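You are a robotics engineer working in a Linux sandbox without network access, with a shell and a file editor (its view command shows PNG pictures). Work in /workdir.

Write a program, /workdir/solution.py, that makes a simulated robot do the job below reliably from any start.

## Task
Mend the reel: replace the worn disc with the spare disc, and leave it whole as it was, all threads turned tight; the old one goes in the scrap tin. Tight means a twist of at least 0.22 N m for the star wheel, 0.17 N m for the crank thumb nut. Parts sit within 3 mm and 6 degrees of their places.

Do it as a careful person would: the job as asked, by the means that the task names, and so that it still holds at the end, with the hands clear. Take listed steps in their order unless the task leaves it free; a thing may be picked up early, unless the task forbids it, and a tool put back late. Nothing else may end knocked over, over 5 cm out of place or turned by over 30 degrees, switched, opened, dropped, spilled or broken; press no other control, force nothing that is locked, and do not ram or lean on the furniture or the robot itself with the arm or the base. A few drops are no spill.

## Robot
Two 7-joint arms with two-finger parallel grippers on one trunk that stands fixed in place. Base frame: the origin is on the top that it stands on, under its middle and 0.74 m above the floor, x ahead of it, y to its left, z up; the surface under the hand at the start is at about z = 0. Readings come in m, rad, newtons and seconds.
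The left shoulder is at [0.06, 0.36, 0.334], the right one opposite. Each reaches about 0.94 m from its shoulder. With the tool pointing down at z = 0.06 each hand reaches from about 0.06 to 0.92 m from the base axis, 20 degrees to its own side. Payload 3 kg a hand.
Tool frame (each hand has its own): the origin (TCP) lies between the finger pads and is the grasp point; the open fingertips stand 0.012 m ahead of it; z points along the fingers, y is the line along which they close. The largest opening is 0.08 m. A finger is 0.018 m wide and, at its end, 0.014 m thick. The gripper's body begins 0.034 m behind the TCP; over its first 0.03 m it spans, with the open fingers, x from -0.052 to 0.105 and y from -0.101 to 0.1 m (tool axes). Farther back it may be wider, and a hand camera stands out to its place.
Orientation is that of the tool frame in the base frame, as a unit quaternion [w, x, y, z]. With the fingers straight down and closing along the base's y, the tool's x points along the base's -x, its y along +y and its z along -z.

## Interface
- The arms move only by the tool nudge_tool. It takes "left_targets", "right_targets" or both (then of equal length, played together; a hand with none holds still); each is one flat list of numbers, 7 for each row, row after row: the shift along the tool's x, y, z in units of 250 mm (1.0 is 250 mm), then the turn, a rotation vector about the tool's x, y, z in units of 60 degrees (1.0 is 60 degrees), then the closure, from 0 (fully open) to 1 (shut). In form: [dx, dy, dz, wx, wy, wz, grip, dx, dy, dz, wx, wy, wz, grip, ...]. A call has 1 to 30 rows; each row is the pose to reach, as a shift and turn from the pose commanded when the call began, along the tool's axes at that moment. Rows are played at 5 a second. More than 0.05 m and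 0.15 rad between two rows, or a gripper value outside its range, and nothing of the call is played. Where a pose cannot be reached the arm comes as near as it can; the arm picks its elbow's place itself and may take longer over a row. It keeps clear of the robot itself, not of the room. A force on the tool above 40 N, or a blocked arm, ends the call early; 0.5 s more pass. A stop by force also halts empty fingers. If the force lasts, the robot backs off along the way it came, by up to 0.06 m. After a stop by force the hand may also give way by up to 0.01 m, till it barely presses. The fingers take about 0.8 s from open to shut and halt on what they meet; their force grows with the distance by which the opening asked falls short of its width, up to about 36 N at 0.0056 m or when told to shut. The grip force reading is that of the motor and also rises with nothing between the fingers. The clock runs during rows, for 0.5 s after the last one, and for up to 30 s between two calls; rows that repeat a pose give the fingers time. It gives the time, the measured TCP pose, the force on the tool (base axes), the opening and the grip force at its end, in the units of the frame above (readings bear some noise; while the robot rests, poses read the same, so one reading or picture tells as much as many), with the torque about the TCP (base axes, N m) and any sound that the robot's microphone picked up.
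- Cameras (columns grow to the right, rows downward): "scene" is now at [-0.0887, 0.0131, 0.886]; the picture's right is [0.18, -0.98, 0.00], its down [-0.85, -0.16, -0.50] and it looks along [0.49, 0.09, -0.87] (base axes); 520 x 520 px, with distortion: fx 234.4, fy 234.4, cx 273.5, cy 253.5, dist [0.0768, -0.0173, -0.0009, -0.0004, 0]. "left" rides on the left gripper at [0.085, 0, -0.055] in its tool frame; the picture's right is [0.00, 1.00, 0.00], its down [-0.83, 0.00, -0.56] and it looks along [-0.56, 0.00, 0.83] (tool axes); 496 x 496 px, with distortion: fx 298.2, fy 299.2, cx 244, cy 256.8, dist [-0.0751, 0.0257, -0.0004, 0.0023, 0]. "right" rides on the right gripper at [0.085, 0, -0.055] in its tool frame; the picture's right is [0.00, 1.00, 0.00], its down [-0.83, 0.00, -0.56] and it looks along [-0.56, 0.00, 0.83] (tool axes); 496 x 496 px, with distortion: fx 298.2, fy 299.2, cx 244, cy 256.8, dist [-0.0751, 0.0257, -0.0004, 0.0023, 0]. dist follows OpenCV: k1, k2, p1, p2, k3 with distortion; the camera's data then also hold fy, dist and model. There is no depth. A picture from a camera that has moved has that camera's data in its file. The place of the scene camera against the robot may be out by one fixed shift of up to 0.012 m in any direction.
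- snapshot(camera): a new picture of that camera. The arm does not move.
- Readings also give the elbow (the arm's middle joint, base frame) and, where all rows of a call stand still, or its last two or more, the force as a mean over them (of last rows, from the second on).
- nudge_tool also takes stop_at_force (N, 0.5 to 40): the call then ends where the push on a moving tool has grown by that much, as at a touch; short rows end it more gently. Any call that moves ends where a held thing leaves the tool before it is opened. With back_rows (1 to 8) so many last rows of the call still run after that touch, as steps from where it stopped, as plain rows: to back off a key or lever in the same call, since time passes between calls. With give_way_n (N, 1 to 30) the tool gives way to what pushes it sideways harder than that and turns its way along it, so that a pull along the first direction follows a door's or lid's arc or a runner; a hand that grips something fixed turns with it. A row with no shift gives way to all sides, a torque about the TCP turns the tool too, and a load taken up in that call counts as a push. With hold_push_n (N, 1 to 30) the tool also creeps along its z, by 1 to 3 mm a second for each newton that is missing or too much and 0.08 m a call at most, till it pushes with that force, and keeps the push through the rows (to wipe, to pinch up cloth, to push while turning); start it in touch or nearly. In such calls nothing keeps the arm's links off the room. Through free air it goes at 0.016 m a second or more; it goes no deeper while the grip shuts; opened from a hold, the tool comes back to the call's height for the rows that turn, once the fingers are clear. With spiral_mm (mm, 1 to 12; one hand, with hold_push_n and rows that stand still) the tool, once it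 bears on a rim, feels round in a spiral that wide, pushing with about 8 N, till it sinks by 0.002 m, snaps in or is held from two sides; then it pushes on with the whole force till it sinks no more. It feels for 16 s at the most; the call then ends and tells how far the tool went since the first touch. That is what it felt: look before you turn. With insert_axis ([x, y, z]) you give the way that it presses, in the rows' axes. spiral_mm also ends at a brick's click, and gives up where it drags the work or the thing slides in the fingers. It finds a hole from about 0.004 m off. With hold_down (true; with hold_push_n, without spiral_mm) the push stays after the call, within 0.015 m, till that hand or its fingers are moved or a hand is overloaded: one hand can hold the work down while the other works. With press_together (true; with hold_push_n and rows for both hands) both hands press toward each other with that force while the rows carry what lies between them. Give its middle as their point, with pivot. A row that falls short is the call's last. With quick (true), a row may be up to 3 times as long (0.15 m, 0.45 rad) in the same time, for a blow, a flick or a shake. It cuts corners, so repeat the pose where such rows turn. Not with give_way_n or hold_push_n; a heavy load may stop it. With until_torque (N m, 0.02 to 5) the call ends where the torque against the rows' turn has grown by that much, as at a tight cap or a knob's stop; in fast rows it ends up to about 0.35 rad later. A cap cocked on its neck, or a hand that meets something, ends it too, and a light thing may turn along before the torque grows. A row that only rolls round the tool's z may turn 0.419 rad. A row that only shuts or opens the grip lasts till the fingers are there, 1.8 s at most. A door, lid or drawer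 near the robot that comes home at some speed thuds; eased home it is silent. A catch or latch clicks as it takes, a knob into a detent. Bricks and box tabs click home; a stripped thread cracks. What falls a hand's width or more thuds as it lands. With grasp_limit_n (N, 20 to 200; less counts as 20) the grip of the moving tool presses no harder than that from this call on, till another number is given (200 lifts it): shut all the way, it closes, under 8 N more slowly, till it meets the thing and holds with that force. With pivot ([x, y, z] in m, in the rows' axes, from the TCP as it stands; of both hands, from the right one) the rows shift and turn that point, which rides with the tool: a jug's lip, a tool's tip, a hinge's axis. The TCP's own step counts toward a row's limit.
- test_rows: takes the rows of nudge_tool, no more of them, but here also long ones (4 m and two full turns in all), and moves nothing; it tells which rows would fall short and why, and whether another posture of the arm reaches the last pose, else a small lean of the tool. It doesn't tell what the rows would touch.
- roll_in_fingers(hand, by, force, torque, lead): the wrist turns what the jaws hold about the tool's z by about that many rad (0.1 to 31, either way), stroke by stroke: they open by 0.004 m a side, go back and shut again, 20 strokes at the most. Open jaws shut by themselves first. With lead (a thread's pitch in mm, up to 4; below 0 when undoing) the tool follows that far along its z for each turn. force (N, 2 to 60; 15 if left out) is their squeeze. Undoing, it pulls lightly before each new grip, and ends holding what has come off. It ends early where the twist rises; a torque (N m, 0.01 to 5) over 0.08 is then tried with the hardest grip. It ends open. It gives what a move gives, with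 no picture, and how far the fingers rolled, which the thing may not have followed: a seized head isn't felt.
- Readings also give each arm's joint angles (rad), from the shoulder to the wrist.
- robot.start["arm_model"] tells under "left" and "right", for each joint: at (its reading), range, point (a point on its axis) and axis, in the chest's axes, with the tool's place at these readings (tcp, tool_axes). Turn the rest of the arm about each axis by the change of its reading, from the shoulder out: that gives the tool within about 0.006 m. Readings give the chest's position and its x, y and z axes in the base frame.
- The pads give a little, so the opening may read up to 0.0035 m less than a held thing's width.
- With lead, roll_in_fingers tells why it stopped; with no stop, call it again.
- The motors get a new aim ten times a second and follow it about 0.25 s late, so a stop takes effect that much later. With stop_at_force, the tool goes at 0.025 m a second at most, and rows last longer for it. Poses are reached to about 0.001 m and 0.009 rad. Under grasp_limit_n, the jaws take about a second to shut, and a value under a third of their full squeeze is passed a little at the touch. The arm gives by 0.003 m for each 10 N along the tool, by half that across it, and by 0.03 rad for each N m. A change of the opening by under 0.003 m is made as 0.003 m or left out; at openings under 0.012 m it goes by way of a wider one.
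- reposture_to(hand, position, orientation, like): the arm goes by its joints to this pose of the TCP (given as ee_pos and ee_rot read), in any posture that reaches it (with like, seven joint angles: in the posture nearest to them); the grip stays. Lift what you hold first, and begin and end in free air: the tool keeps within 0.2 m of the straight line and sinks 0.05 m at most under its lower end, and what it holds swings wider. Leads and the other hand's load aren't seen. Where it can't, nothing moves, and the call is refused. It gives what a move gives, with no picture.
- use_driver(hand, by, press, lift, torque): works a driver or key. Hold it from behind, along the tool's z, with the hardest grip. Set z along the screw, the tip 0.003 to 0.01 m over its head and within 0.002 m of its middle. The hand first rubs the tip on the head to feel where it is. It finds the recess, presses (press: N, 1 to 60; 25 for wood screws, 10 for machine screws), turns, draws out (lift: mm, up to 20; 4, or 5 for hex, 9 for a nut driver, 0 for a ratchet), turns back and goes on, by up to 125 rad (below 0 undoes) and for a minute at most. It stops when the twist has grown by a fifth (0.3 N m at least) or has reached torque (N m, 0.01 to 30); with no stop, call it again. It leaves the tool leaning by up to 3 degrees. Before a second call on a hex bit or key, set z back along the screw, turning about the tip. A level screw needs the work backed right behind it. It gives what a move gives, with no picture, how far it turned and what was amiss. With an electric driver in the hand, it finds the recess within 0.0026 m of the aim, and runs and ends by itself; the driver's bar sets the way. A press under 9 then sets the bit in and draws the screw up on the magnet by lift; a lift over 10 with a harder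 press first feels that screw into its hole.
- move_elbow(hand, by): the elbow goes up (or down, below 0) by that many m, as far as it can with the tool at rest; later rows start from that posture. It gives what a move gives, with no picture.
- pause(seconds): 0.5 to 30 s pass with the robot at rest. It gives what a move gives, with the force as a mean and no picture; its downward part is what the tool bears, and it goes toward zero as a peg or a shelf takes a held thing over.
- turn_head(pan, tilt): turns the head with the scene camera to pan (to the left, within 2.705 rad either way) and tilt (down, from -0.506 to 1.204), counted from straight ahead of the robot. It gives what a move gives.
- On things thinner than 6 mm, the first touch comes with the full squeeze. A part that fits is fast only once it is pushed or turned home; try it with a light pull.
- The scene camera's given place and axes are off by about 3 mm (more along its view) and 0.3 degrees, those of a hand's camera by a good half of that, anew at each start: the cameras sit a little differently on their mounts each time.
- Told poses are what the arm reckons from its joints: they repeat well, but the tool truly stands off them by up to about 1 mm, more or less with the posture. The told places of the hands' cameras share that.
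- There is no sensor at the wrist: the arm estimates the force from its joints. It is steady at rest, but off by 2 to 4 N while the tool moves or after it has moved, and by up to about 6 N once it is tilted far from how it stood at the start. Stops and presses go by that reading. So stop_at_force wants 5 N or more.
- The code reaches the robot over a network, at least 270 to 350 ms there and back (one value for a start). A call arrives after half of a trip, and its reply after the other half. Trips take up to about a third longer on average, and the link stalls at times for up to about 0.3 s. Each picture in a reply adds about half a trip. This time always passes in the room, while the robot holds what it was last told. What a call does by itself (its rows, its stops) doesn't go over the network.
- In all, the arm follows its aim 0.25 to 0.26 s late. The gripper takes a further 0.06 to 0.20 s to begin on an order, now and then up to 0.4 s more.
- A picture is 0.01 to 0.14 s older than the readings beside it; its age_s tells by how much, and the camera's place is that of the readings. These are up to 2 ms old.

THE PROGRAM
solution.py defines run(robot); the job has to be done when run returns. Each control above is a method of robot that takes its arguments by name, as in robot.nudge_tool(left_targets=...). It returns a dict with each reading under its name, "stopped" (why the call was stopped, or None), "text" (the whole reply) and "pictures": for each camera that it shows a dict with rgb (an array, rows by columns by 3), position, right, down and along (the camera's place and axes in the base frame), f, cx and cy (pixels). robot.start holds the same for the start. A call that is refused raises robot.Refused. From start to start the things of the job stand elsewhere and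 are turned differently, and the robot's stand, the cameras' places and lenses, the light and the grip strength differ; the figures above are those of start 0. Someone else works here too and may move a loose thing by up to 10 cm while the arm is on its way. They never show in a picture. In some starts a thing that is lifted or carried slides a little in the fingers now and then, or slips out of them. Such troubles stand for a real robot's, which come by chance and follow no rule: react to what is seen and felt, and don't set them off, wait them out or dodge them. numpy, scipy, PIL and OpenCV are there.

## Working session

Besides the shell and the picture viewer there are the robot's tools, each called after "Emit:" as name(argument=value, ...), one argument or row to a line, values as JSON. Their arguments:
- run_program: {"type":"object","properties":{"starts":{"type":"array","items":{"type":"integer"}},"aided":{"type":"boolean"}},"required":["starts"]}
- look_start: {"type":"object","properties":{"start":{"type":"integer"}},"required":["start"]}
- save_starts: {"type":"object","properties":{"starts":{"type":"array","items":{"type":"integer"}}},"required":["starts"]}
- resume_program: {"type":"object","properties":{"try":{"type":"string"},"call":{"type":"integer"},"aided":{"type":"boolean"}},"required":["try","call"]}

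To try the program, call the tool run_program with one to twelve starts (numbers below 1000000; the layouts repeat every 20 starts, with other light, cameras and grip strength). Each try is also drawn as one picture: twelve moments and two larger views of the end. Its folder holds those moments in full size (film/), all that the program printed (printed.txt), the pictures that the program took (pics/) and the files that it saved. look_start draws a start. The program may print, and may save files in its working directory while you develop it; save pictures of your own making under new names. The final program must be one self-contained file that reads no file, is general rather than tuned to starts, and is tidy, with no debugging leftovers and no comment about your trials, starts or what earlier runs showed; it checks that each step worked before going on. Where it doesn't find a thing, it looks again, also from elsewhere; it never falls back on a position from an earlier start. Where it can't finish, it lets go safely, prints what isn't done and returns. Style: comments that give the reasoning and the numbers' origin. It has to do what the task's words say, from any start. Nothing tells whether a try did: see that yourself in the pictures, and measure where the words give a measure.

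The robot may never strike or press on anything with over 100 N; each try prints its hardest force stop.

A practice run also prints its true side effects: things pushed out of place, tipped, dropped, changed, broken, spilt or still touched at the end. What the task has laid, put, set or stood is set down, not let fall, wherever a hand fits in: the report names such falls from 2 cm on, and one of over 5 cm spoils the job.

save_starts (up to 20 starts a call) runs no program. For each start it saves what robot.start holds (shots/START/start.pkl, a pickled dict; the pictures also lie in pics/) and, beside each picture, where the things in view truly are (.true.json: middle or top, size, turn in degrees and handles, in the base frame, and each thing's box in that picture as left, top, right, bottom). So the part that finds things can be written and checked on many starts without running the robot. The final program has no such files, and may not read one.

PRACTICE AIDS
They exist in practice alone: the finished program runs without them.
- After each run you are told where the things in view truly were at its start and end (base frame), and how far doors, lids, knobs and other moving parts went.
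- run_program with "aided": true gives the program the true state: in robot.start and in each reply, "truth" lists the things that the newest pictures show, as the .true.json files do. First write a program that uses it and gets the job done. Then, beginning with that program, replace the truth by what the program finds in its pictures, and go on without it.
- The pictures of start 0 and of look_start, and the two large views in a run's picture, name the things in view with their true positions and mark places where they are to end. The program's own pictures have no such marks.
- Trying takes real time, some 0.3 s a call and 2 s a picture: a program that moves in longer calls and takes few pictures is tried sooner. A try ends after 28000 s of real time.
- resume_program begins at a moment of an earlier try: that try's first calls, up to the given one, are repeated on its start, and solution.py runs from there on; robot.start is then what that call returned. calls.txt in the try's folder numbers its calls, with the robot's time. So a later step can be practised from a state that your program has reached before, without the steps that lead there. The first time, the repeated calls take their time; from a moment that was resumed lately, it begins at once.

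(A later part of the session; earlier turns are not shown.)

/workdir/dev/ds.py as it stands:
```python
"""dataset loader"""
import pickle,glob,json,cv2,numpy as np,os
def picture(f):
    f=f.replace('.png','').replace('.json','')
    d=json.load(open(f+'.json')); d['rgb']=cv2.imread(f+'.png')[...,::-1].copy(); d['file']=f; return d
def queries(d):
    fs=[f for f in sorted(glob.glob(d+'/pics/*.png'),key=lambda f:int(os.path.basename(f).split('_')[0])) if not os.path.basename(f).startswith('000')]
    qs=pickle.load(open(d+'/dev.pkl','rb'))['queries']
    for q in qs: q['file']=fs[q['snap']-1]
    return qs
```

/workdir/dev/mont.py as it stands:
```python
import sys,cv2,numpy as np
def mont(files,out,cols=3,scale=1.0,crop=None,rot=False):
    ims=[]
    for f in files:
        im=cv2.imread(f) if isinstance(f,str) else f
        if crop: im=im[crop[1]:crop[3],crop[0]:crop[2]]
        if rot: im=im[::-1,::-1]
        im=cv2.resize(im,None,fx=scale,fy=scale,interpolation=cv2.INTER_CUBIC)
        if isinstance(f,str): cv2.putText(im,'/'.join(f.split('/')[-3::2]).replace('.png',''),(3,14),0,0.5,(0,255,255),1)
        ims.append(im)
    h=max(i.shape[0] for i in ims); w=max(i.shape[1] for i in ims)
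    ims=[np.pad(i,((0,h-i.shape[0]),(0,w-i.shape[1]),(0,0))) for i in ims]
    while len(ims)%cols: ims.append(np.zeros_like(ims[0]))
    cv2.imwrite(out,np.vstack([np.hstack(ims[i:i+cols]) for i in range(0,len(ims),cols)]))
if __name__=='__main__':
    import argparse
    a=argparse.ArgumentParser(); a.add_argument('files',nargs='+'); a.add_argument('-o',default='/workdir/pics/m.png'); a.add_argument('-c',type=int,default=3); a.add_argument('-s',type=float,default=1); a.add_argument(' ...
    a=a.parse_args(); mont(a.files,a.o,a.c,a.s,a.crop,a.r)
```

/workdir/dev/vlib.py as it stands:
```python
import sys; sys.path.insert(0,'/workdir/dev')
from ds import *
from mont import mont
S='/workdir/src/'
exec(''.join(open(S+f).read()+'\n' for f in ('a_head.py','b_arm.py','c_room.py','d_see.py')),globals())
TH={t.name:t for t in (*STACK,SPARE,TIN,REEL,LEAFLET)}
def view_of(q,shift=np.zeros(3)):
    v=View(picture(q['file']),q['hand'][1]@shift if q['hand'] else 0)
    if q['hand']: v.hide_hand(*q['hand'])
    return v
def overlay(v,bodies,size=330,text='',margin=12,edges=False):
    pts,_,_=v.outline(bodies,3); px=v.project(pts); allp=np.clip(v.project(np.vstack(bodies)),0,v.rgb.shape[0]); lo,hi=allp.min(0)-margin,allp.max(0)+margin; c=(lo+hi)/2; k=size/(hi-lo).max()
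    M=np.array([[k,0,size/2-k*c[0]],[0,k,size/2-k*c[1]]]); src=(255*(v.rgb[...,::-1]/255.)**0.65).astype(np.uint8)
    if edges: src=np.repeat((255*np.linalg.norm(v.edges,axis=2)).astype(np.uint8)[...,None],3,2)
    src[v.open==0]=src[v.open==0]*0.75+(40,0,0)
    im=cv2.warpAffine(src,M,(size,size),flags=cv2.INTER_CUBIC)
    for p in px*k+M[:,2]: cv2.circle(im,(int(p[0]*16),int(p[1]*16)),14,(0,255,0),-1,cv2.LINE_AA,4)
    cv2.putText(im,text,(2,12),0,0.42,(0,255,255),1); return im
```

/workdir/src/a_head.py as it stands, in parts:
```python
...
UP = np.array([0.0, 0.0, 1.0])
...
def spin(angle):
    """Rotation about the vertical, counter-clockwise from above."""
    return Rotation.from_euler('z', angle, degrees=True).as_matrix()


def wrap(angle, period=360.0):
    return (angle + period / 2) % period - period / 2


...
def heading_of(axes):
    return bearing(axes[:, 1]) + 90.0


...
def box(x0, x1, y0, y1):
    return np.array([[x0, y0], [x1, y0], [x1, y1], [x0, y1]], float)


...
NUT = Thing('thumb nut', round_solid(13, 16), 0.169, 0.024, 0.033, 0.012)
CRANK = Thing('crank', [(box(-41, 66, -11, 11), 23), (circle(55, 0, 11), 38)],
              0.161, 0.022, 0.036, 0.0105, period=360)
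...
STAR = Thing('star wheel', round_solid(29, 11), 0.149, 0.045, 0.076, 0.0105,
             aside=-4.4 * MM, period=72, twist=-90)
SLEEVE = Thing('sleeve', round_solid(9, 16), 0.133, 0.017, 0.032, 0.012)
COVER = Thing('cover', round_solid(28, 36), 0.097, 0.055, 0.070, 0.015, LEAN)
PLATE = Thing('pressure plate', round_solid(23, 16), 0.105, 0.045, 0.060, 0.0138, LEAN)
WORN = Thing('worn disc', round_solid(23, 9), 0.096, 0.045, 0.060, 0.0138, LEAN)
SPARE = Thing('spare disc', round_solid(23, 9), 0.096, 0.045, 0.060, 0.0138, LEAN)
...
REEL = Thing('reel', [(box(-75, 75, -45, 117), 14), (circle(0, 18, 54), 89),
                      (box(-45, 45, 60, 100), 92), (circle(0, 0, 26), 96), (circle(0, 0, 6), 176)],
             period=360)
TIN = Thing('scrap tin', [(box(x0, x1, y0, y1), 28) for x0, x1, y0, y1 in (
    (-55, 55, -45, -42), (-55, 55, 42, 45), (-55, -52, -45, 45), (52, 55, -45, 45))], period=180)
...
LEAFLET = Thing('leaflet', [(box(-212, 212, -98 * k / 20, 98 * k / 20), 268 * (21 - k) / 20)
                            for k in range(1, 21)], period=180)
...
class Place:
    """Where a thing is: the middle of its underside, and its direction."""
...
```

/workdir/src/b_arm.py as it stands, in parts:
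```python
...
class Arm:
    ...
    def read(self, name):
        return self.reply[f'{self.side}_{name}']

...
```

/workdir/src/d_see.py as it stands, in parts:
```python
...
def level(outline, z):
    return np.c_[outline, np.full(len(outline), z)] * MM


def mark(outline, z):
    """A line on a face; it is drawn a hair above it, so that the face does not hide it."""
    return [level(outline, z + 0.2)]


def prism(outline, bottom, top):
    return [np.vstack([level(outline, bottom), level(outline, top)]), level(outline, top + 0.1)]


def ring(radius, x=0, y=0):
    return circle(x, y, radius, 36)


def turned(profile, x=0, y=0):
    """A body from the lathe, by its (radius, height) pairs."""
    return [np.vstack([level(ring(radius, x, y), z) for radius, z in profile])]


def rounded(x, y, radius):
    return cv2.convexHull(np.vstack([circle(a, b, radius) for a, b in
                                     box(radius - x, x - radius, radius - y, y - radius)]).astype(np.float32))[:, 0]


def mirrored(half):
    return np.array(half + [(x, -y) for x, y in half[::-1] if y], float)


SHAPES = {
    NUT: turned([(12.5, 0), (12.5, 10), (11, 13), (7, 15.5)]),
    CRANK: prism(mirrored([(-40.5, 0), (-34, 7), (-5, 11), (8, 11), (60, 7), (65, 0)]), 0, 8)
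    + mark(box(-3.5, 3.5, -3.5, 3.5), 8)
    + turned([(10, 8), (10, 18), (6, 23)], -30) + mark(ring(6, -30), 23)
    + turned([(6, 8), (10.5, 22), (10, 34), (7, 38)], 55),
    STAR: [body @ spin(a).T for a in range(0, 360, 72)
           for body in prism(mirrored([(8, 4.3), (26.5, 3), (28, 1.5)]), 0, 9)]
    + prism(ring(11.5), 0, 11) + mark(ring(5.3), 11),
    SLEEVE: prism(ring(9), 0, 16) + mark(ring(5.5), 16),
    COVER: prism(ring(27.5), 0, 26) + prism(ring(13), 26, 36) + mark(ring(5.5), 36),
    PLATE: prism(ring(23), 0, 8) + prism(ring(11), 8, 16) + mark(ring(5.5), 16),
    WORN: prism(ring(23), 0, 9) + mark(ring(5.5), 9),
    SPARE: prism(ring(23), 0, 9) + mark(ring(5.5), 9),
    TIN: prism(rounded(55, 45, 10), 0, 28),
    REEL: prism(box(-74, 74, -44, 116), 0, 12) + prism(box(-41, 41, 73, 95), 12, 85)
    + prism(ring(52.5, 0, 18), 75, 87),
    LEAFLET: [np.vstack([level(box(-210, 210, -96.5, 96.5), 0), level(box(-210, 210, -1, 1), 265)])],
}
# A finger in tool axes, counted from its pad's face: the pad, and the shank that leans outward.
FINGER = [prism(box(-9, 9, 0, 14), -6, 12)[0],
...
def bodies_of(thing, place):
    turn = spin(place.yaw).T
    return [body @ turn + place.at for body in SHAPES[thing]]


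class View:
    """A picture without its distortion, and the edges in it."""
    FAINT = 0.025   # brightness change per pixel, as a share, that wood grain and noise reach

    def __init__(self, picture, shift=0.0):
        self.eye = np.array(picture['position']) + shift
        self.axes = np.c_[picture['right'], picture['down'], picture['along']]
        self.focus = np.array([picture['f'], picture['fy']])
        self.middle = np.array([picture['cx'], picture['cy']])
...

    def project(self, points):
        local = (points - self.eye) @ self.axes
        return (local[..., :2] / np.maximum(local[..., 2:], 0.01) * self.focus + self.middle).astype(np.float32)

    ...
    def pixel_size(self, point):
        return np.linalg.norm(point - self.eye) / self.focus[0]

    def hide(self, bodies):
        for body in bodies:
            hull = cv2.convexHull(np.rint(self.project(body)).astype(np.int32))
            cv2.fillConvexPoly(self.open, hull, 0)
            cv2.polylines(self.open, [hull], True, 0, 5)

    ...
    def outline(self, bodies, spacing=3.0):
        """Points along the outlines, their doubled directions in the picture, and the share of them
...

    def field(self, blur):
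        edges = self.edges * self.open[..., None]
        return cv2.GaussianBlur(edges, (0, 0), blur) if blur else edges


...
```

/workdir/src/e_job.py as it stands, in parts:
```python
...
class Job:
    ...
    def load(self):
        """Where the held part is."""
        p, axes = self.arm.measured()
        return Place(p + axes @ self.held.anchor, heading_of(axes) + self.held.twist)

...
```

View /workdir/pics/m1.png

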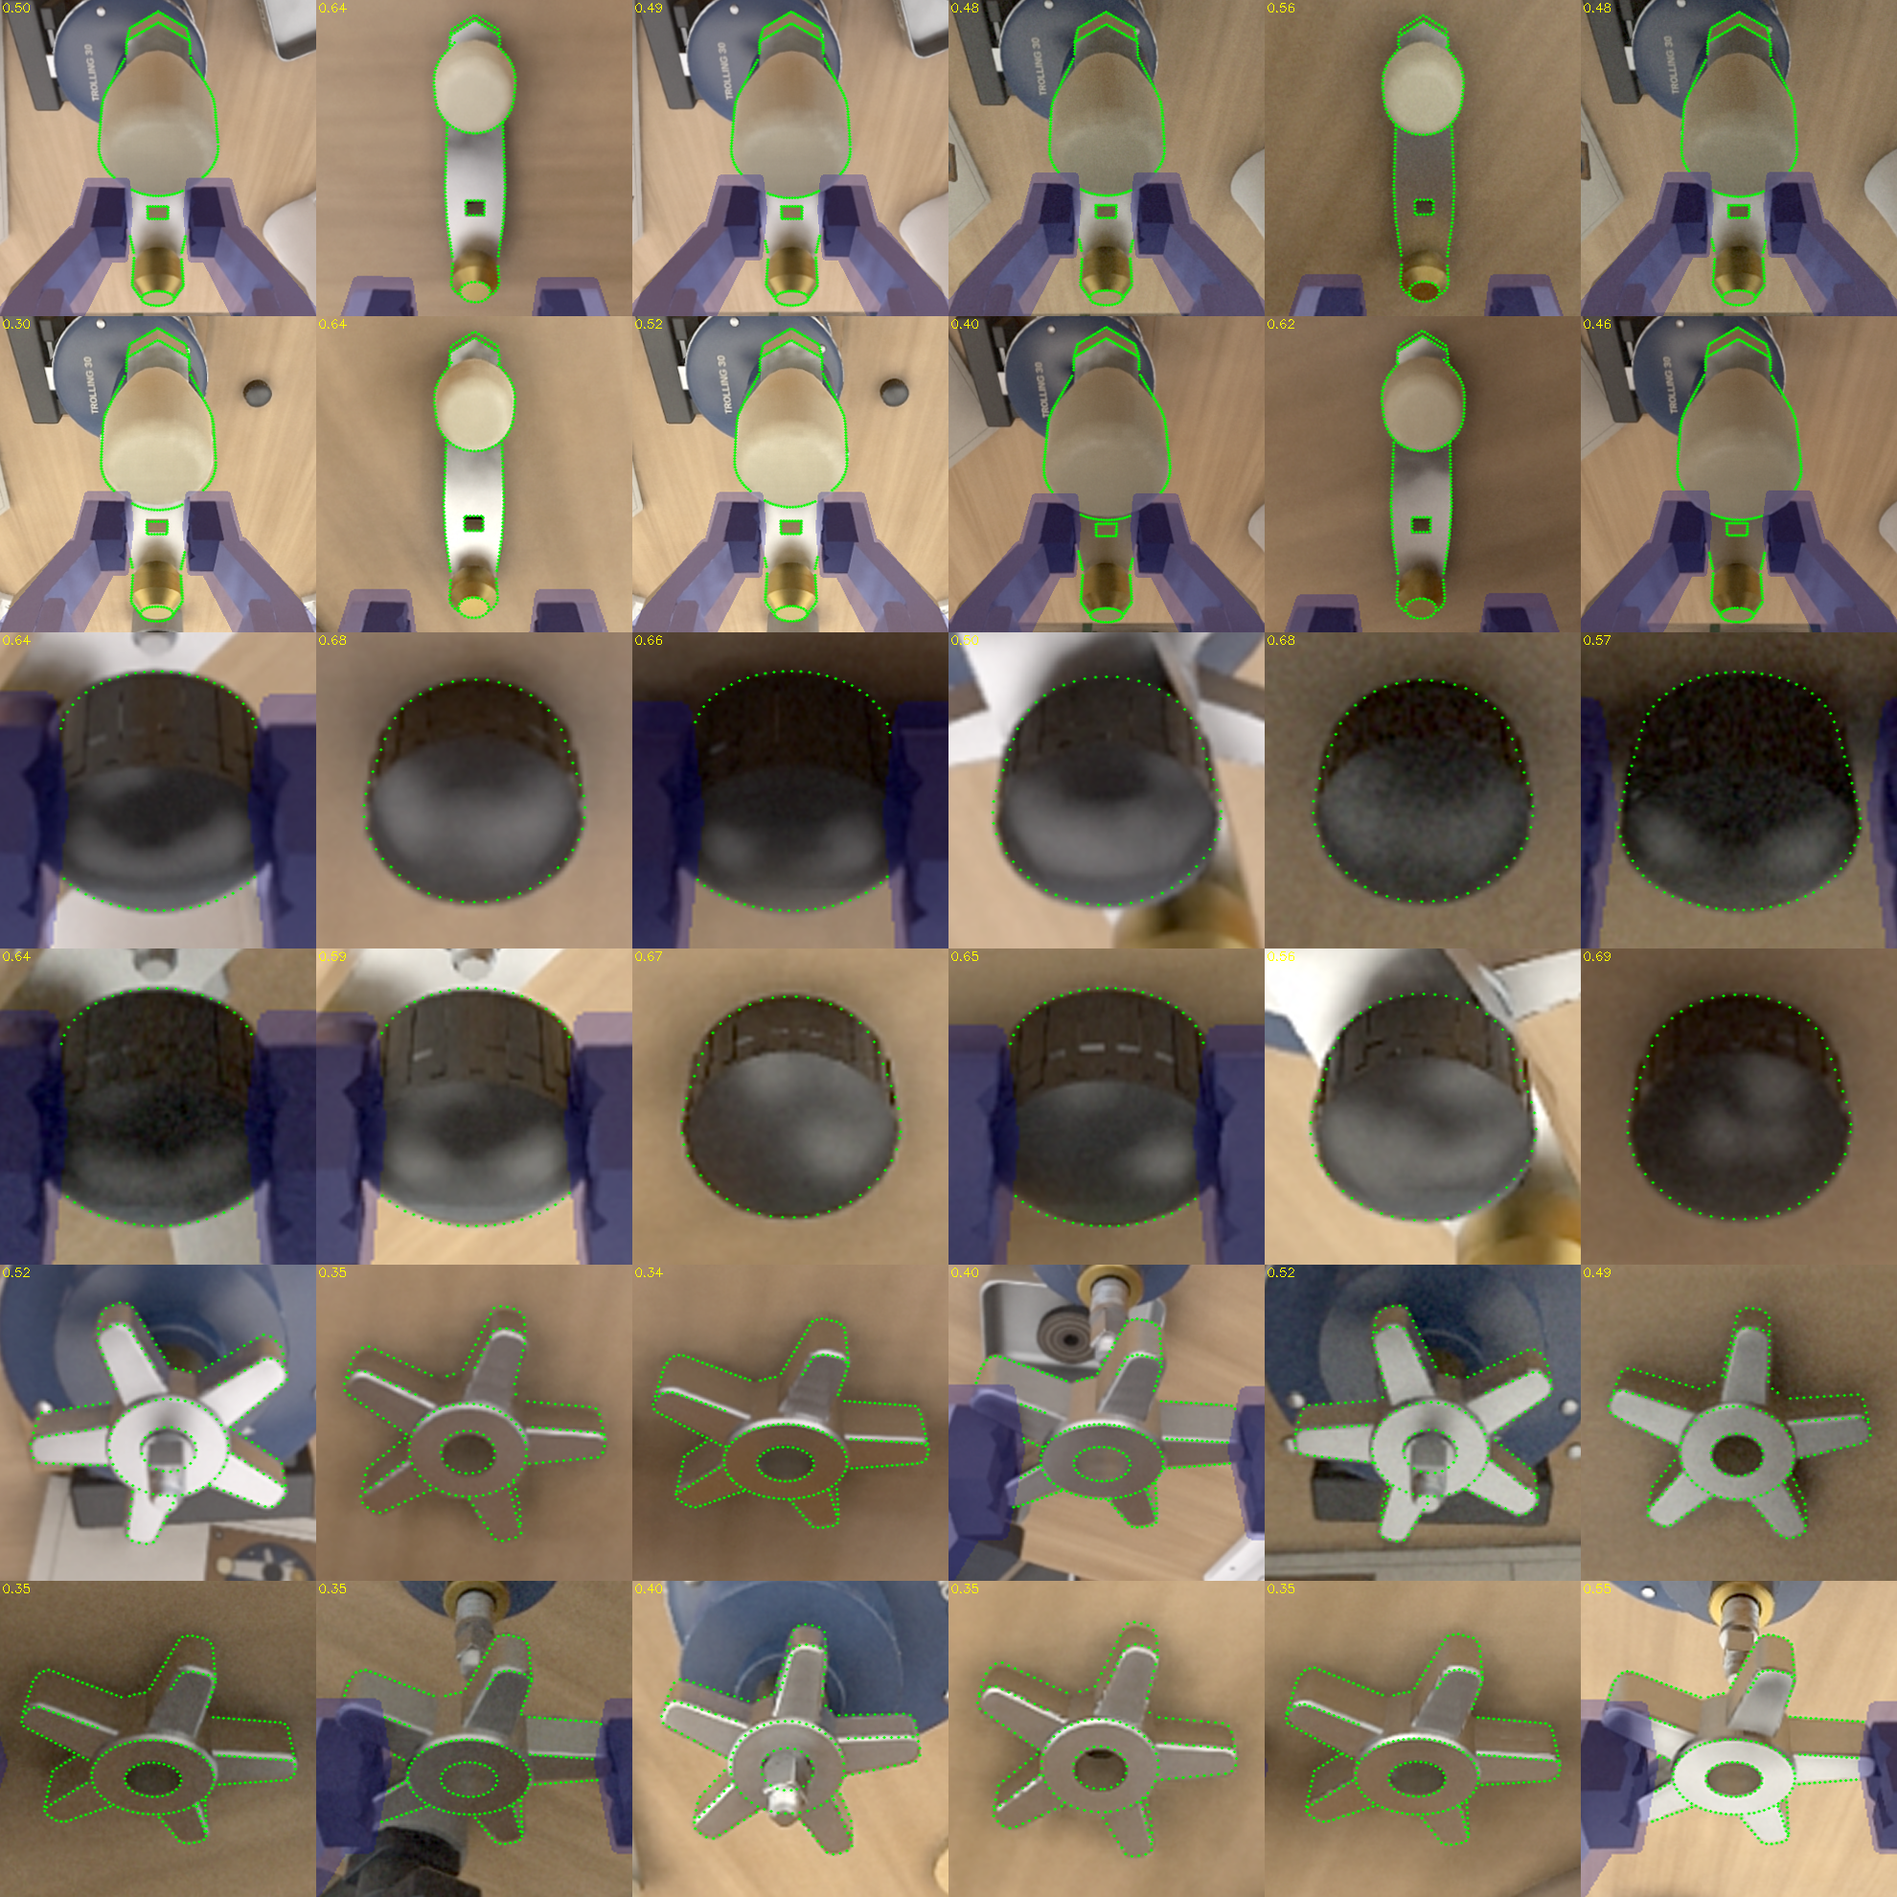

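```bash
cd /workdir && python3 - <<'EOF'
s=open('src/d_see.py').read()
a=s.index("SHAPES = {"); b=s.index("# A finger in tool")
s=s[:a]+'''SHAPES = {
    NUT: turned([(11.5, 0), (13, 11.5), (11.5, 14), (7, 16)]),
    CRANK: prism(mirrored([(-41, 0), (-34, 9), (-6, 11), (9, 11), (61, 7), (65, 0)]), 0, 8.7)
    + mark(box(-3.5, 3.5, -3.5, 3.5), 8.7)
    + turned([(9.7, 9), (9.7, 18.5), (6, 23)], -31) + mark(ring(6, -31), 23)
    + turned([(8.5, 9), (10.5, 26), (9.3, 36), (6.5, 39)], 52.8),
    STAR: [body @ spin(a).T for a in range(0, 360, 72)
           for body in prism(mirrored([(8, 5), (26, 3), (27, 1.5)]), 0, 9)]
    + prism(ring(11.5), 0, 11) + mark(ring(5.3), 11),
    SLEEVE: prism(ring(8.5), 0, 16) + mark(ring(5.3), 16),
    COVER: prism(ring(27.5), 0, 25.5) + prism(ring(12.5), 25.5, 36.5) + mark(ring(5.3), 36.5),
    PLATE: prism(ring(22.8), 0, 7.3) + prism(ring(10.3), 7.3, 16) + mark(ring(5.3), 16),
    WORN: prism(ring(22.8), 0, 8.8) + mark(ring(5.5), 8.8),
    SPARE: prism(ring(22.6), 0, 9.2) + mark(ring(5.5), 9.2),
    TIN: mark(rounded(54, 44, 10), 27),
    REEL: prism(box(-74, 74, -44, 116), 0, 12) + prism(box(-41, 41, 73, 95), 12, 85)
    + prism(ring(52.5, 0, 18), 75, 87),
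    LEAFLET: [np.vstack([level(box(-210, 210, -96.5, 96.5), 0), level(box(-210, 210, -1, 1), 265)])],
}
'''+s[b:]
a=s.index("class View:"); b=s.index("    def project")
s=s[:a]+'''def edge_field(tone, faint):
    """Each edge as its direction doubled, so that dark on bright and bright on dark are alike, and
    scaled to 1 on its crest, so that all count the same if they change by over `faint` a pixel."""
    dx, dy = (np.atleast_3d(cv2.Sobel(tone, cv2.CV_32F, *order)) / 8 for order in ((1, 0), (0, 1)))
    xx, yy, xy = (dx * dx).mean(2), (dy * dy).mean(2), (dx * dy).mean(2)
    return np.dstack([xx - yy, 2 * xy]) / (cv2.dilate(xx + yy, np.ones((5, 5))) + faint ** 2)[..., None]


class View:
    """A picture without its distortion, and the edges in it."""

    def __init__(self, picture, shift=0.0):
        self.eye = np.array(picture['position']) + shift
        self.axes = np.c_[picture['right'], picture['down'], picture['along']]
        self.focus = np.array([picture['f'], picture['fy']])
        self.middle = np.array([picture['cx'], picture['cy']])
        lens = np.r_[np.c_[np.diag(self.focus), self.middle], [[0, 0, 1]]], np.array(picture['dist'], float)
        self.rgb = cv2.undistort(picture['rgb'], *lens)
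        self.open = cv2.erode(cv2.undistort(np.ones(self.rgb.shape[:2], np.uint8), *lens), np.ones((5, 5)),
                              borderValue=0)
        # In logarithms, light and colour cast only add a constant.
        self.tone = np.log(cv2.GaussianBlur(self.rgb.astype(np.float32), (0, 0), 0.9) + 15)
        self.warmth = cv2.GaussianBlur(self.tone[..., 0] - self.tone[..., 2], (0, 0), 0.8)
        self.edges = edge_field(self.tone, 0.025)
        self.warmth_edges = edge_field(self.warmth, 0.03)

'''+s[b:]
a=s.index("    def field(self"); 
s=s[:a]+'''    def field(self, thing, blur):
        """The tin and the leaflet are full of lines, but only their outlines part grey from wood."""
        edges = (self.warmth_edges if thing in (TIN, LEAFLET) else self.edges) * self.open[..., None]
        return cv2.GaussianBlur(edges, (0, 0), blur) if blur else edges


def sample(image, pixels):
    return cv2.remap(image, pixels, None, cv2.INTER_LINEAR)


def steps(reach, step):
    return np.linspace(-reach, reach, 2 * int(np.ceil(reach / step)) + 1)


def radius_of(thing):
    return np.linalg.norm(np.vstack(SHAPES[thing])[:, :2], axis=1).max()


def best_match(view, field, thing, guess, reach, turn, step):
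    """Try a grid of places, `step` apart; the best, with its score from -1 to 1."""
    shifts = np.array([(x, y, 0) for x in steps(reach, step) for y in steps(reach, step)])
    best = -1.0, guess
    for yaw in guess.yaw + steps(min(turn, thing.period / 2), np.degrees(1.5 * step / radius_of(thing))):
        points, doubled, share = view.outline(bodies_of(thing, Place(guess.at, yaw)))
        if share > 0.3:
            scores = (sample(field, view.project(points + shifts[:, None])) * doubled).sum(2).mean(1)
            if scores.max() > best[0]:
                best = float(scores.max()), Place(guess.at + shifts[scores.argmax()], yaw)
    return best


def match(view, thing, guess, reach, turn):
    """From coarse to fine, each pass within a step and a half of the one before."""
    for blur in (2.0, 1.0, 0.0):
        step = max(blur, 0.3) * view.pixel_size(guess.at)
        score, guess = best_match(view, view.field(thing, blur), thing, guess, reach, turn, step)
        reach, turn = 1.5 * step, np.degrees(2 * step / radius_of(thing))
    return score, guess
'''
open('src/d_see.py','w').write(s)
EOF
cat > dev/v5.py <<'EOF'
from vlib import *
sh=pickle.load(open('/workdir/dev/shifts.pkl','rb')); ims=[]
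def hide_held(v,q):
    if q['held'] and q['held'][0]!=q['thing']:
        p,ax,_=q['hand']; v.hide(bodies_of(TH[q['held'][0]],Place(p+ax@q['held'][1],heading_of(ax)+q['held'][2])))
th=TH[sys.argv[1]]
for d in sh:
    for q in queries(d):
        if q['thing']==th.name and q['true'] and q['hand']:
            v=view_of(q,sh[d]); hide_held(v,q); t=Place(*q['true']); s,pl=match(v,th,t,0.012,10)
            print('%.2f'%s,((pl.at-t.at)*1e3).round(1),'%.1f'%wrap(pl.yaw-t.yaw),'share %.2f'%v.outline(bodies_of(th,pl))[2],q['hand'][0][2]); ims.append(overlay(v,bodies_of(th,pl),400,'%.2f'%s) if s>0 else np.zeros((400,400,3),np.uint8))
if __name__=='__main__': mont(ims[:25],'/workdir/pics/m1.png',5)
EOF
python3 dev/v5.py "scrap tin"; python3 dev/v5.py reel
```

```text
0.57 [ 2.1 -0.8  0. ] 0.8 share 1.00 0.387
0.67 [-1.4  0.7  0. ] 0.5 share 0.70 0.3401
0.66 [-0.2  0.4  0. ] 0.6 share 0.54 0.1185
0.52 [ 0.6 -1.   0. ] 0.9 share 0.67 0.0793
0.46 [-0.5  0.6  0. ] 0.7 share 0.75 0.0781
0.61 [0.7 0.  0. ] 0.6 share 1.00 0.3866
0.53 [-1.3 -0.1  0. ] 0.7 share 1.00 0.3403
0.73 [-2.8 -0.7  0. ] 0.7 share 0.39 0.3398
0.58 [-1.  -1.3  0. ] 1.2 share 0.52 0.1173
0.49 [ 1.4 -0.6  0. ] 0.5 share 0.69 0.0778
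0.48 [ 1.2 -0.8  0. ] 0.7 share 0.71 0.0766
0.49 [-1.9 -0.1  0. ] 0.7 share 1.00 0.3404
0.68 [-4.5 -2.1  0. ] 0.7 share 0.76 0.387
0.68 [0.8 0.3 0. ] -0.6 share 0.65 0.1596
0.69 [0.2 0.2 0. ] -0.3 share 0.59 0.1224
0.62 [-0.2  0.3  0. ] -0.2 share 0.64 0.0824
0.49 [0.2 0.6 0. ] -0.2 share 0.75 0.0815
0.65 [0.9 1.7 0. ] 0.6 share 1.00 0.3876
-1.00 [0. 0. 0.] 0.0 share 0.16 0.34
0.54 [-1.1 -0.4  0. ] 0.3 share 0.56 0.1179
0.50 [ 0.  -1.1  0. ] 2.1 share 0.52 0.0781
0.52 [ 0.  -0.7  0. ] 1.9 share 0.57 0.0773
0.50 [0.1 1.  0. ] 0.5 share 1.00 0.3403
0.37 [3.  2.1 0. ] 0.0 share 1.00 0.387
0.31 [1.4 0.6 0. ] 0.4 share 1.00 0.2348
0.30 [-0.6  0.3  0. ] 1.5 share 0.91 0.2353
0.32 [2.6 0.7 0. ] 0.2 share 1.00 0.2351
0.33 [1.2 0.4 0. ] 0.0 share 1.00 0.3864
0.28 [ 0.7 -0.4  0. ] -0.2 share 1.00 0.235
0.27 [-0.6 -0.3  0. ] 1.1 share 0.93 0.2347
0.27 [-1.4 -0.6  0. ] 0.2 share 1.00 0.2349
0.30 [-2.6  0.4  0. ] 0.1 share 1.00 0.3867
0.34 [-1.3 -0.8  0. ] -0.6 share 1.00 0.2345
0.29 [-0.5 -1.2  0. ] -3.4 share 1.00 0.2352
0.28 [-1.2 -2.   0. ] -0.3 share 1.00 0.235
0.32 [-1.4 -1.1  0. ] -0.2 share 0.93 0.235
0.32 [1.6 2.5 0. ] 0.0 share 1.00 0.3863
0.31 [1.4 0.9 0. ] -0.2 share 1.00 0.2351
0.33 [-2.  -0.4  0. ] 1.2 share 0.91 0.235
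0.32 [ 0.6 -0.6  0. ] 0.1 share 1.00 0.2347
0.32 [2.2 0.3 0. ] 0.0 share 1.00 0.2349
```

View /workdir/pics/m1.png

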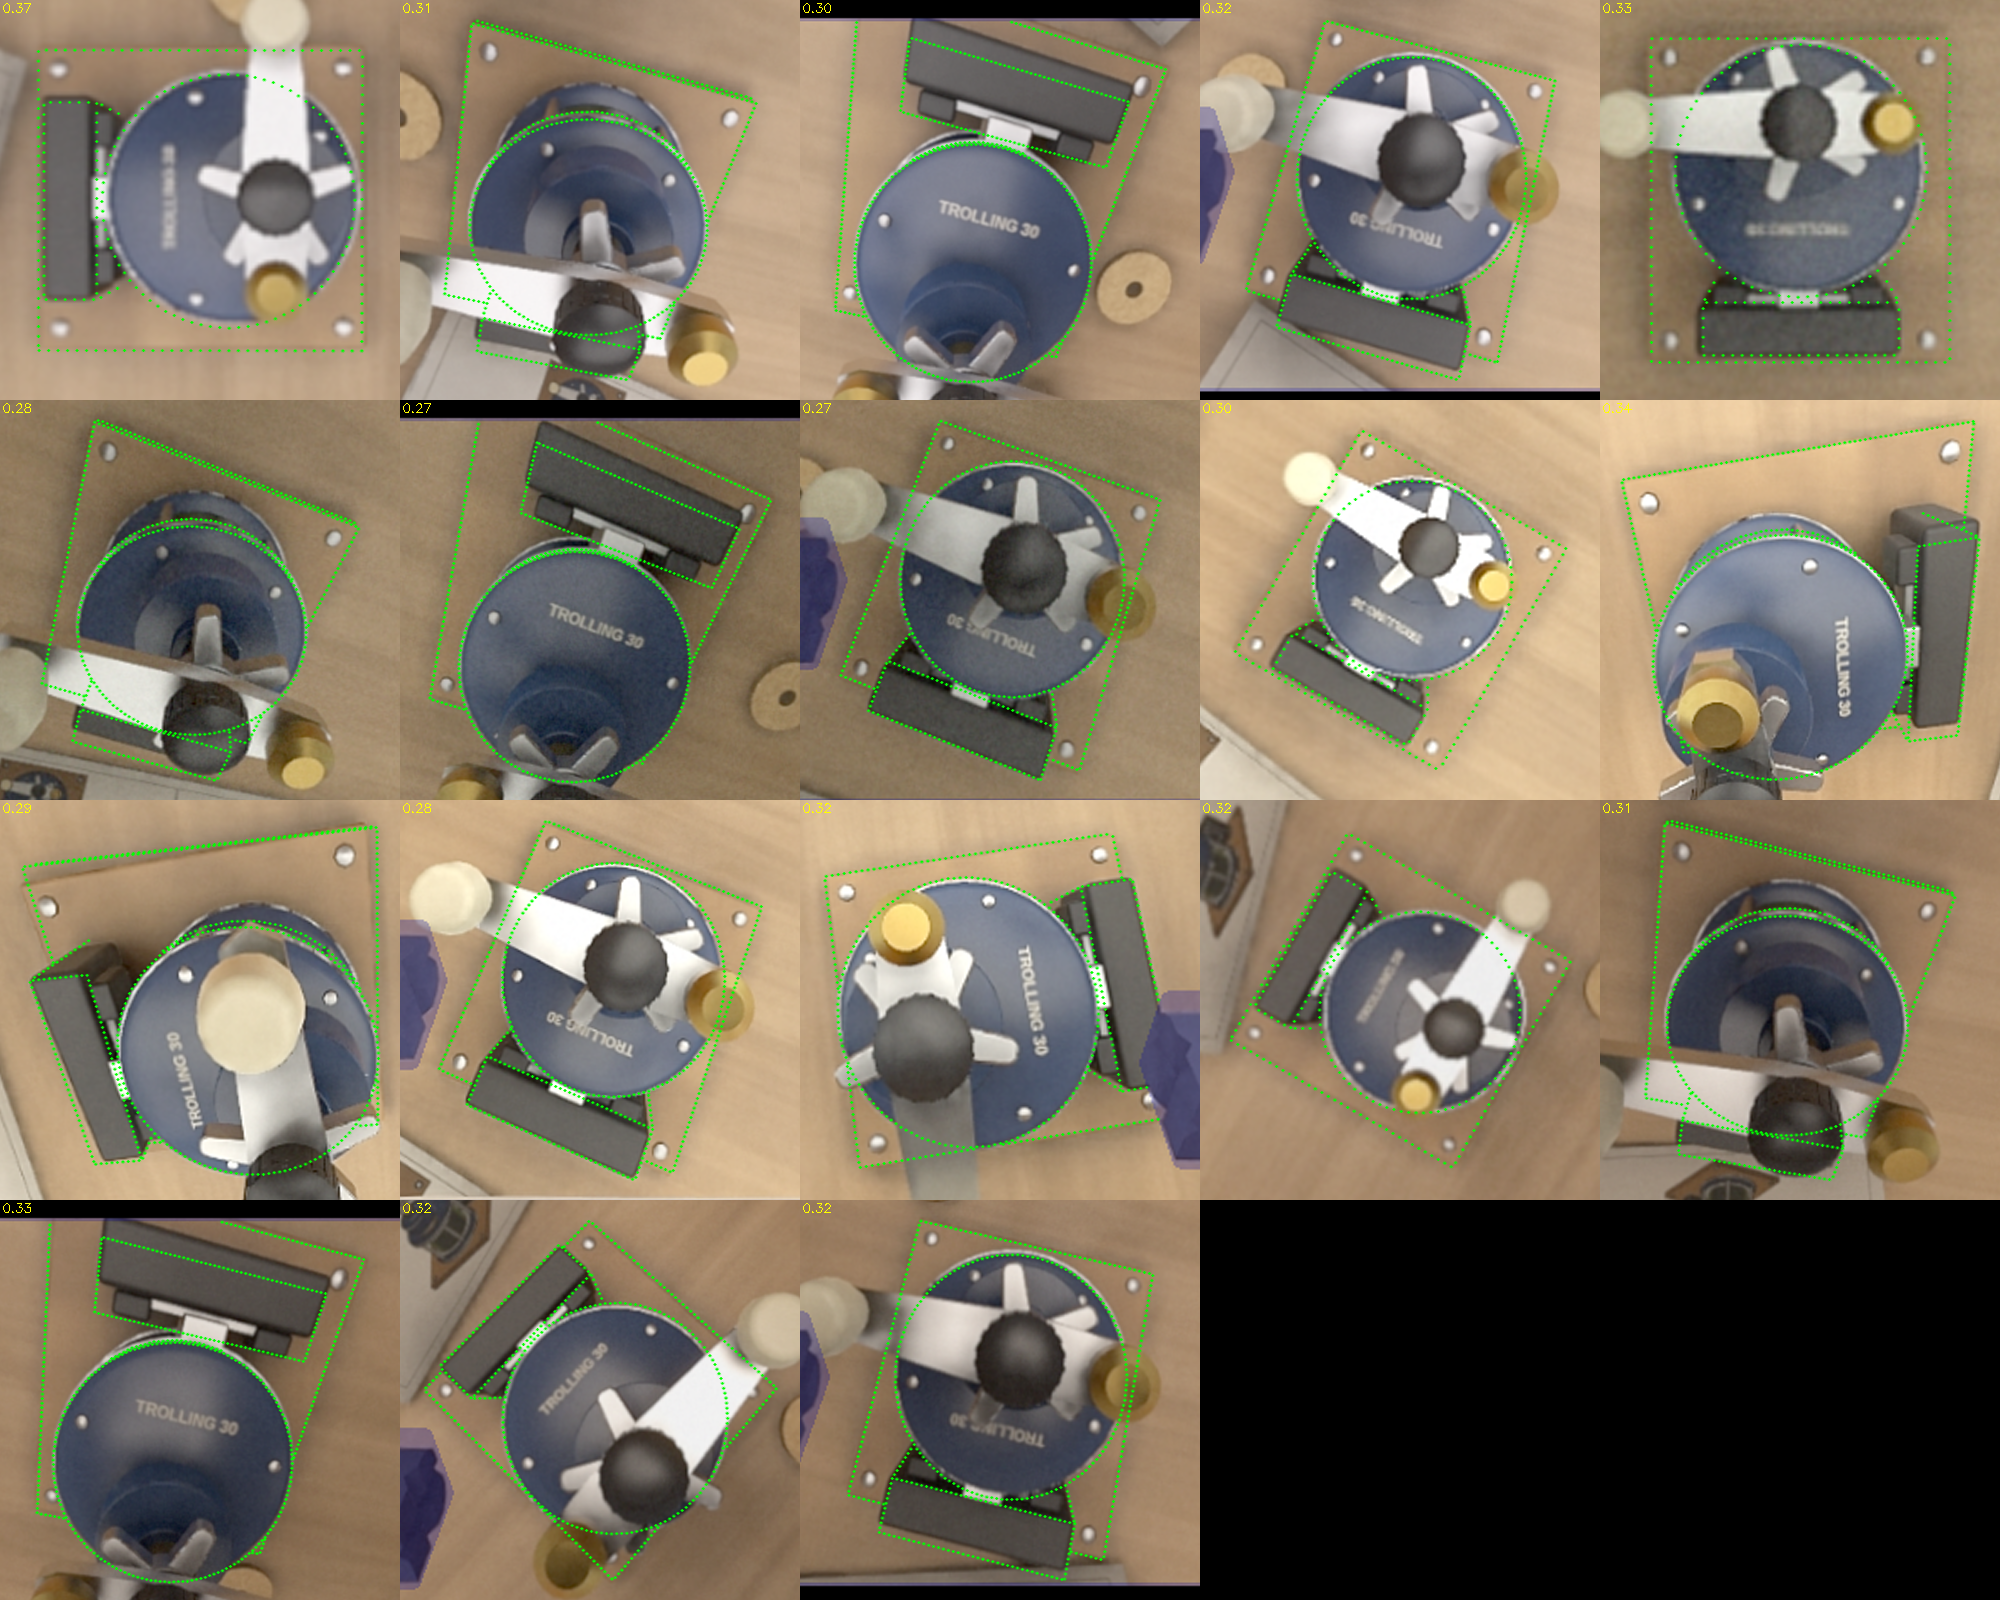

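```bash
cd /workdir && cat > dev/v6.py <<'EOF'
from vlib import *
sh=pickle.load(open('/workdir/dev/shifts.pkl','rb'))
def reel(p): return (mark(box(-p[0],p[0],p[1],p[2]),12)+prism(box(-p[3],p[3],p[4],p[5]),12,p[6])+prism(ring(p[7],0,p[8]),p[9],p[10])
   +[m for x,y in box(-p[11],p[11],p[12],p[13]) for m in mark(ring(p[14],x,y),13)]+[b+NUT.seat*UP for b in SHAPES[NUT]])
p=np.array([74,-44,116,42,77,97,87,53,18,20,86,64,-34,106,3.5],float); th=REEL; fn=reel
def score(v,bodies,f):
    pts,dbl,_=v.outline(bodies,3); return (sample(f,v.project(pts)[None])*dbl).sum(2).mean() if len(pts) else 0
items=[]
for d in sh:
    for q in queries(d):
        if q['thing']=='reel' and q['hand']: v=view_of(q,sh[d]); items+=[[v,Place(*q['true']),Place(*q['true'])] for k in range(3 if q['kind']=='any' else 1)]
for blur,st in((2,2.0),(1.0,1),(0.5,.5)):
    SHAPES[th]=fn(p)
    for it in items: it[2]=match(it[0],th,it[1],0.002,.5)[1]
    F=[it[0].field(th,blur) for it in items]
    def tot(p):
        SHAPES[th]=fn(p); return np.mean([score(v,bodies_of(th,pl),f) for (v,_,pl),f in zip(items,F)])
    b=tot(p)
    for rep in range(3):
        for i in range(len(p)):
            for sg in(1,-1):
                p2=p.copy(); p2[i]+=sg*st; s=tot(p2)
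                if s>b+3e-4: p,b=p2,s; break
    print(blur,'%.3f'%b,p.tolist(),flush=True)
SHAPES[th]=fn(p)
for d in sh:
    for q in queries(d):
        if q['thing']=='reel' and q['kind']=='any':
            import time; t0=time.time(); v=view_of(q,sh[d]); t=Place(*q['true']); s,pl=match(v,th,Place(t.at+[.02,-.015,0],0),0.045,180); print('%.2f'%s,((pl.at-t.at)*1e3).round(1),'%.1f'%wrap(pl.yaw-t.yaw),time.time()-t0,
              'neg',[round(match(v,th,Place(t.at+o,0),0.045,180)[0],2) for o in ([.2,0,0],[0,.2,0],[0,-.2,0])])
EOF
python3 dev/v6.py; cat shots/0/pics/*scene.true.json | head -c 1500
```

```text
2 0.209 [74.0, -44.0, 116.0, 42.0, 75.0, 97.0, 81.0, 51.0, 16.0, 20.0, 90.0, 64.0, -34.0, 106.0, -0.5]
1.0 0.291 [74.0, -44.0, 116.0, 42.0, 75.0, 97.0, 81.0, 51.0, 16.0, 20.0, 89.0, 64.0, -34.0, 106.0, -0.5]
0.5 0.397 [73.5, -44.0, 115.5, 42.0, 75.0, 97.5, 81.0, 51.0, 16.0, 20.0, 89.0, 64.0, -34.0, 106.0, 0.0]
0.48 [2.7 0.7 0. ] 0.3 2.0322234630584717 neg [0.15, 0.07, 0.08]
0.45 [ 1.5 -0.9  0. ] 0.4 1.413881540298462 neg [0.13, 0.08, 0.12]
0.45 [-1.7  0.3  0. ] -0.3 1.383131980895996 neg [0.09, 0.18, 0.04]
0.47 [1.2 1.2 0. ] -0.3 1.608569860458374 neg [0.14, 0.05, 0.12]
{"time_s": 0.0, "things": [{"name": "spare disc", "centre": [0.291, -0.066, 0.005], "size": [0.046, 0.046, 0.009], "yaw": 71.0, "tilt": 0, "foot_top_z": [0.0, 0.009], "box": [305, 279, 316, 290]}, {"name": "drag cover", "centre": [0.352, 0.1, 0.115], "size": [0.055, 0.054, 0.036], "yaw": -90.0, "tilt": 0, "foot_top_z": [0.097, 0.133], "box": [265, 248, 280, 260]}, {"name": "reel crank", "centre": [0.352, 0.087, 0.18], "size": [0.106, 0.022, 0.038], "yaw": -90.0, "tilt": 0, "foot_top_z": [0.161, 0.199], "box": [261, 238, 290, 250]}, {"name": "star wheel", "centre": [0.352, 0.098, 0.154], "size": [0.051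, 0.053, 0.011], "yaw": -90.0, "tilt": 0, "foot_top_z": [0.149, 0.16], "box": [266, 240, 279, 253]}, {"name": "crank thumb nut", "centre": [0.352, 0.1, 0.177], "size": [0.025, 0.025, 0.016], "yaw": -90.0, "tilt": 0, "foot_top_z": [0.169, 0.185], "box": [269, 239, 276, 246]}, {"name": "troll scrap", "top": [0.417, -0.176, 0.004], "size": [0.104, 0.084], "yaw": -106.0}, {"name": "leaflet", "centre": [0.576, 0.19, 0.133], "size": [0.42, 0.193, 0.265], "yaw": -92.0, "tilt": 0, "foot_top_z": [0.0, 0.265], "box": [210, 158, 317, 245]}, {"name": "scrap tin", "centre": [0.417, -0.176, 0.014], "size": [0.11, 0.09, 0.028], "yaw": -106.0, "tilt": 0, "foot_top_z": [0.0, 0.028], "box": [325, 246, 356, 274]}]}
```

```bash
cd /workdir && python3 - <<'EOF'
s=open('src/d_see.py').read()
a=s.index("    REEL: prism"); b=s.index("    LEAFLET: [np")
s=s[:a]+'''    REEL: mark(box(-74, 74, -44, 116), 12) + prism(box(-42, 42, 75, 97), 12, 81)
    + prism(ring(51, 0, 16), 20, 89) + [body + NUT.seat * UP for body in NUT_SHAPE],
'''+s[b:]
s=s.replace("SHAPES = {\n    NUT: turned([(11.5, 0), (13, 11.5), (11.5, 14), (7, 16)]),","NUT_SHAPE = turned([(11.5, 0), (13, 11.5), (11.5, 14), (7, 16)])\nSHAPES = {\n    NUT: NUT_SHAPE,")
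s+='''

def candidates(view, thing, spots, reach, count):
    """Search round each of these spots; the best few places, as (score, place)."""
    field = view.field(thing, 2.0)
    rough = sorted((best_match(view, field, thing, Place(spot), reach, 180, 2 * view.pixel_size(spot))
                    for spot in spots), key=lambda found: -found[0])
    return sorted((match(view, thing, place, 3 * view.pixel_size(place.at), 6) for _, place in rough[:count]),
                  key=lambda found: -found[0])


def grid(xs, ys, step, z=0.0):
    return np.array([(x, y, z) for x in np.arange(*xs, step) for y in np.arange(*ys, step)])


def blue_spots(view):
    """Where the reel's side plate may be: the three bluest patches, 0.06 m wide, ahead of the robot."""
    spots = grid((0.14, 0.94), (-0.45, 0.46), 0.005, 0.089).reshape(160, -1, 3)
    pixels = view.project(spots)
    blue = (np.median(view.warmth) - sample(view.warmth, pixels)) * sample(view.open, pixels)
    blue = cv2.blur(blue, (12, 12))
    for _ in range(3):
        best = spots.reshape(-1, 3)[blue.argmax()]
        yield best * [1, 1, 0], blue.max()
        blue[np.linalg.norm(spots - best, axis=2) < 0.12] = -1
'''
open('src/d_see.py','w').write(s)
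EOF
cat > dev/v7.py <<'EOF'
from vlib import *
import time
ims=[]
for i in range(20):
    st=pickle.load(open(f'/workdir/shots/{i}/start.pkl','rb')); v=View(st['pictures']['scene'])
    T={t['name']:t for t in json.load(open(glob.glob(f'/workdir/shots/{i}/pics/*scene.true.json')[0]))['things']}
    r=np.array(T['crank thumb nut']['centre'])*[1,1,0]
    print(i,[(((s-r)[:2]*1e3).round().tolist(),round(float(b),2)) for s,b in blue_spots(v)],end=' ')
    t0=time.time(); c=candidates(v,LEAFLET,grid((0.25,0.9),(-0.4,0.45),0.2),0.1,4); L=T['leaflet']
    print(' '.join('%.2f %s %.1f |'%(s,((p.at-L['centre'])[:2]*1e3).round(),wrap(p.yaw-L['yaw'],180)) for s,p in c[:3]),'%.1fs'%(time.time()-t0)); ims.append(overlay(v,bodies_of(LEAFLET,c[0][1]),400,'%d %.2f'%(i,c[0][0])))
mont(ims,'/workdir/pics/m1.png',5)
EOF
python3 dev/v7.py
```

```text
0 [([8.0, -10.0], 0.51), ([-212.0, -550.0], 0.34), ([33.0, -260.0], 0.33)] 0.36 [ 7. -1.] -0.0 | 0.27 [5. 0.] -7.1 | 0.22 [ 306. -658.] -25.1 | 3.2s
1 [([-10.0, 38.0], 0.72), ([-410.0, 453.0], 0.33), ([-410.0, -452.0], 0.33)] 0.38 [-8.  6.] 1.1 | 0.38 [-7.  6.] 0.7 | 0.37 [-8.  7.] 1.1 | 4.5s
2 [([-5.0, 28.0], 0.7), ([385.0, -367.0], 0.36), ([385.0, -207.0], 0.35)] 0.41 [-4. -5.] -0.1 | 0.41 [-4. -4.] 0.1 | 0.26 [ 336. -108.] 41.2 | 4.1s
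3 [([8.0, -5.0], 0.54), ([-212.0, -550.0], 0.35), ([28.0, -210.0], 0.34)] 0.43 [7. 3.] 0.5 | 0.27 [  96. -149.] 84.7 | 0.26 [-131. -493.] -55.3 | 4.4s
4 [([5.0, 53.0], 0.66), ([-410.0, 438.0], 0.34), ([-410.0, -382.0], 0.33)] 0.39 [ 5. 17.] 0.2 | 0.39 [ 5. 18.] 0.6 | 0.29 [-517.  178.] 75.9 | 2.6s
5 [([13.0, 0.0], 0.46), ([-212.0, -550.0], 0.33), ([48.0, -120.0], 0.32)] 0.47 [16.  5.] 0.0 | 0.26 [ 232. -537.] -26.2 | 0.23 [158. 167.] -75.0 | 2.4s
6 [([5.0, 33.0], 0.7), ([-410.0, 453.0], 0.32), ([385.0, -452.0], 0.32)] 0.42 [ 6. -3.] 0.3 | 0.42 [ 6. -3.] 0.2 | 0.42 [ 7. -2.] 0.4 | 4.1s
7 [([13.0, -15.0], 0.55), ([-212.0, -550.0], 0.37), ([-112.0, -255.0], 0.35)] 0.40 [63. 10.] 0.6 | 0.21 [ 285. -472.] -18.8 | 0.20 [-451.  443.] -25.3 | 6.0s
8 [([-2.0, 5.0], 0.51), ([633.0, -140.0], 0.36), ([633.0, -300.0], 0.33)] 0.41 [4. 5.] -2.0 | 0.41 [5. 5.] -2.0 | 0.30 [ 104. -439.] -11.6 | 2.0s
9 [([-2.0, -10.0], 0.49), ([-162.0, -600.0], 0.32), ([43.0, -265.0], 0.3)] 0.42 [ 1. -4.] -0.2 | 0.42 [ 0. -4.] -0.4 | 0.29 [ 301. -655.] -30.9 | 2.4s
10 [([-7.0, -15.0], 0.48), ([-7.0, -160.0], 0.31), ([-212.0, 320.0], 0.3)] 0.42 [ 47. -12.] 0.5 | 0.27 [  97. -133.] 89.3 | 0.23 [ -96. -426.] 2.2 | 2.6s
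11 [([13.0, -5.0], 0.51), ([-212.0, -550.0], 0.35), ([-7.0, -215.0], 0.33)] Traceback (most recent call last):
  File "/workdir/dev/v7.py", line 9, in <module>
    t0=time.time(); c=candidates(v,LEAFLET,grid((0.25,0.9),(-0.4,0.45),0.2),0.1,4); L=T['leaflet']
                                                                                      ~^^^^^^^^^^^
KeyError: 'leaflet'
```

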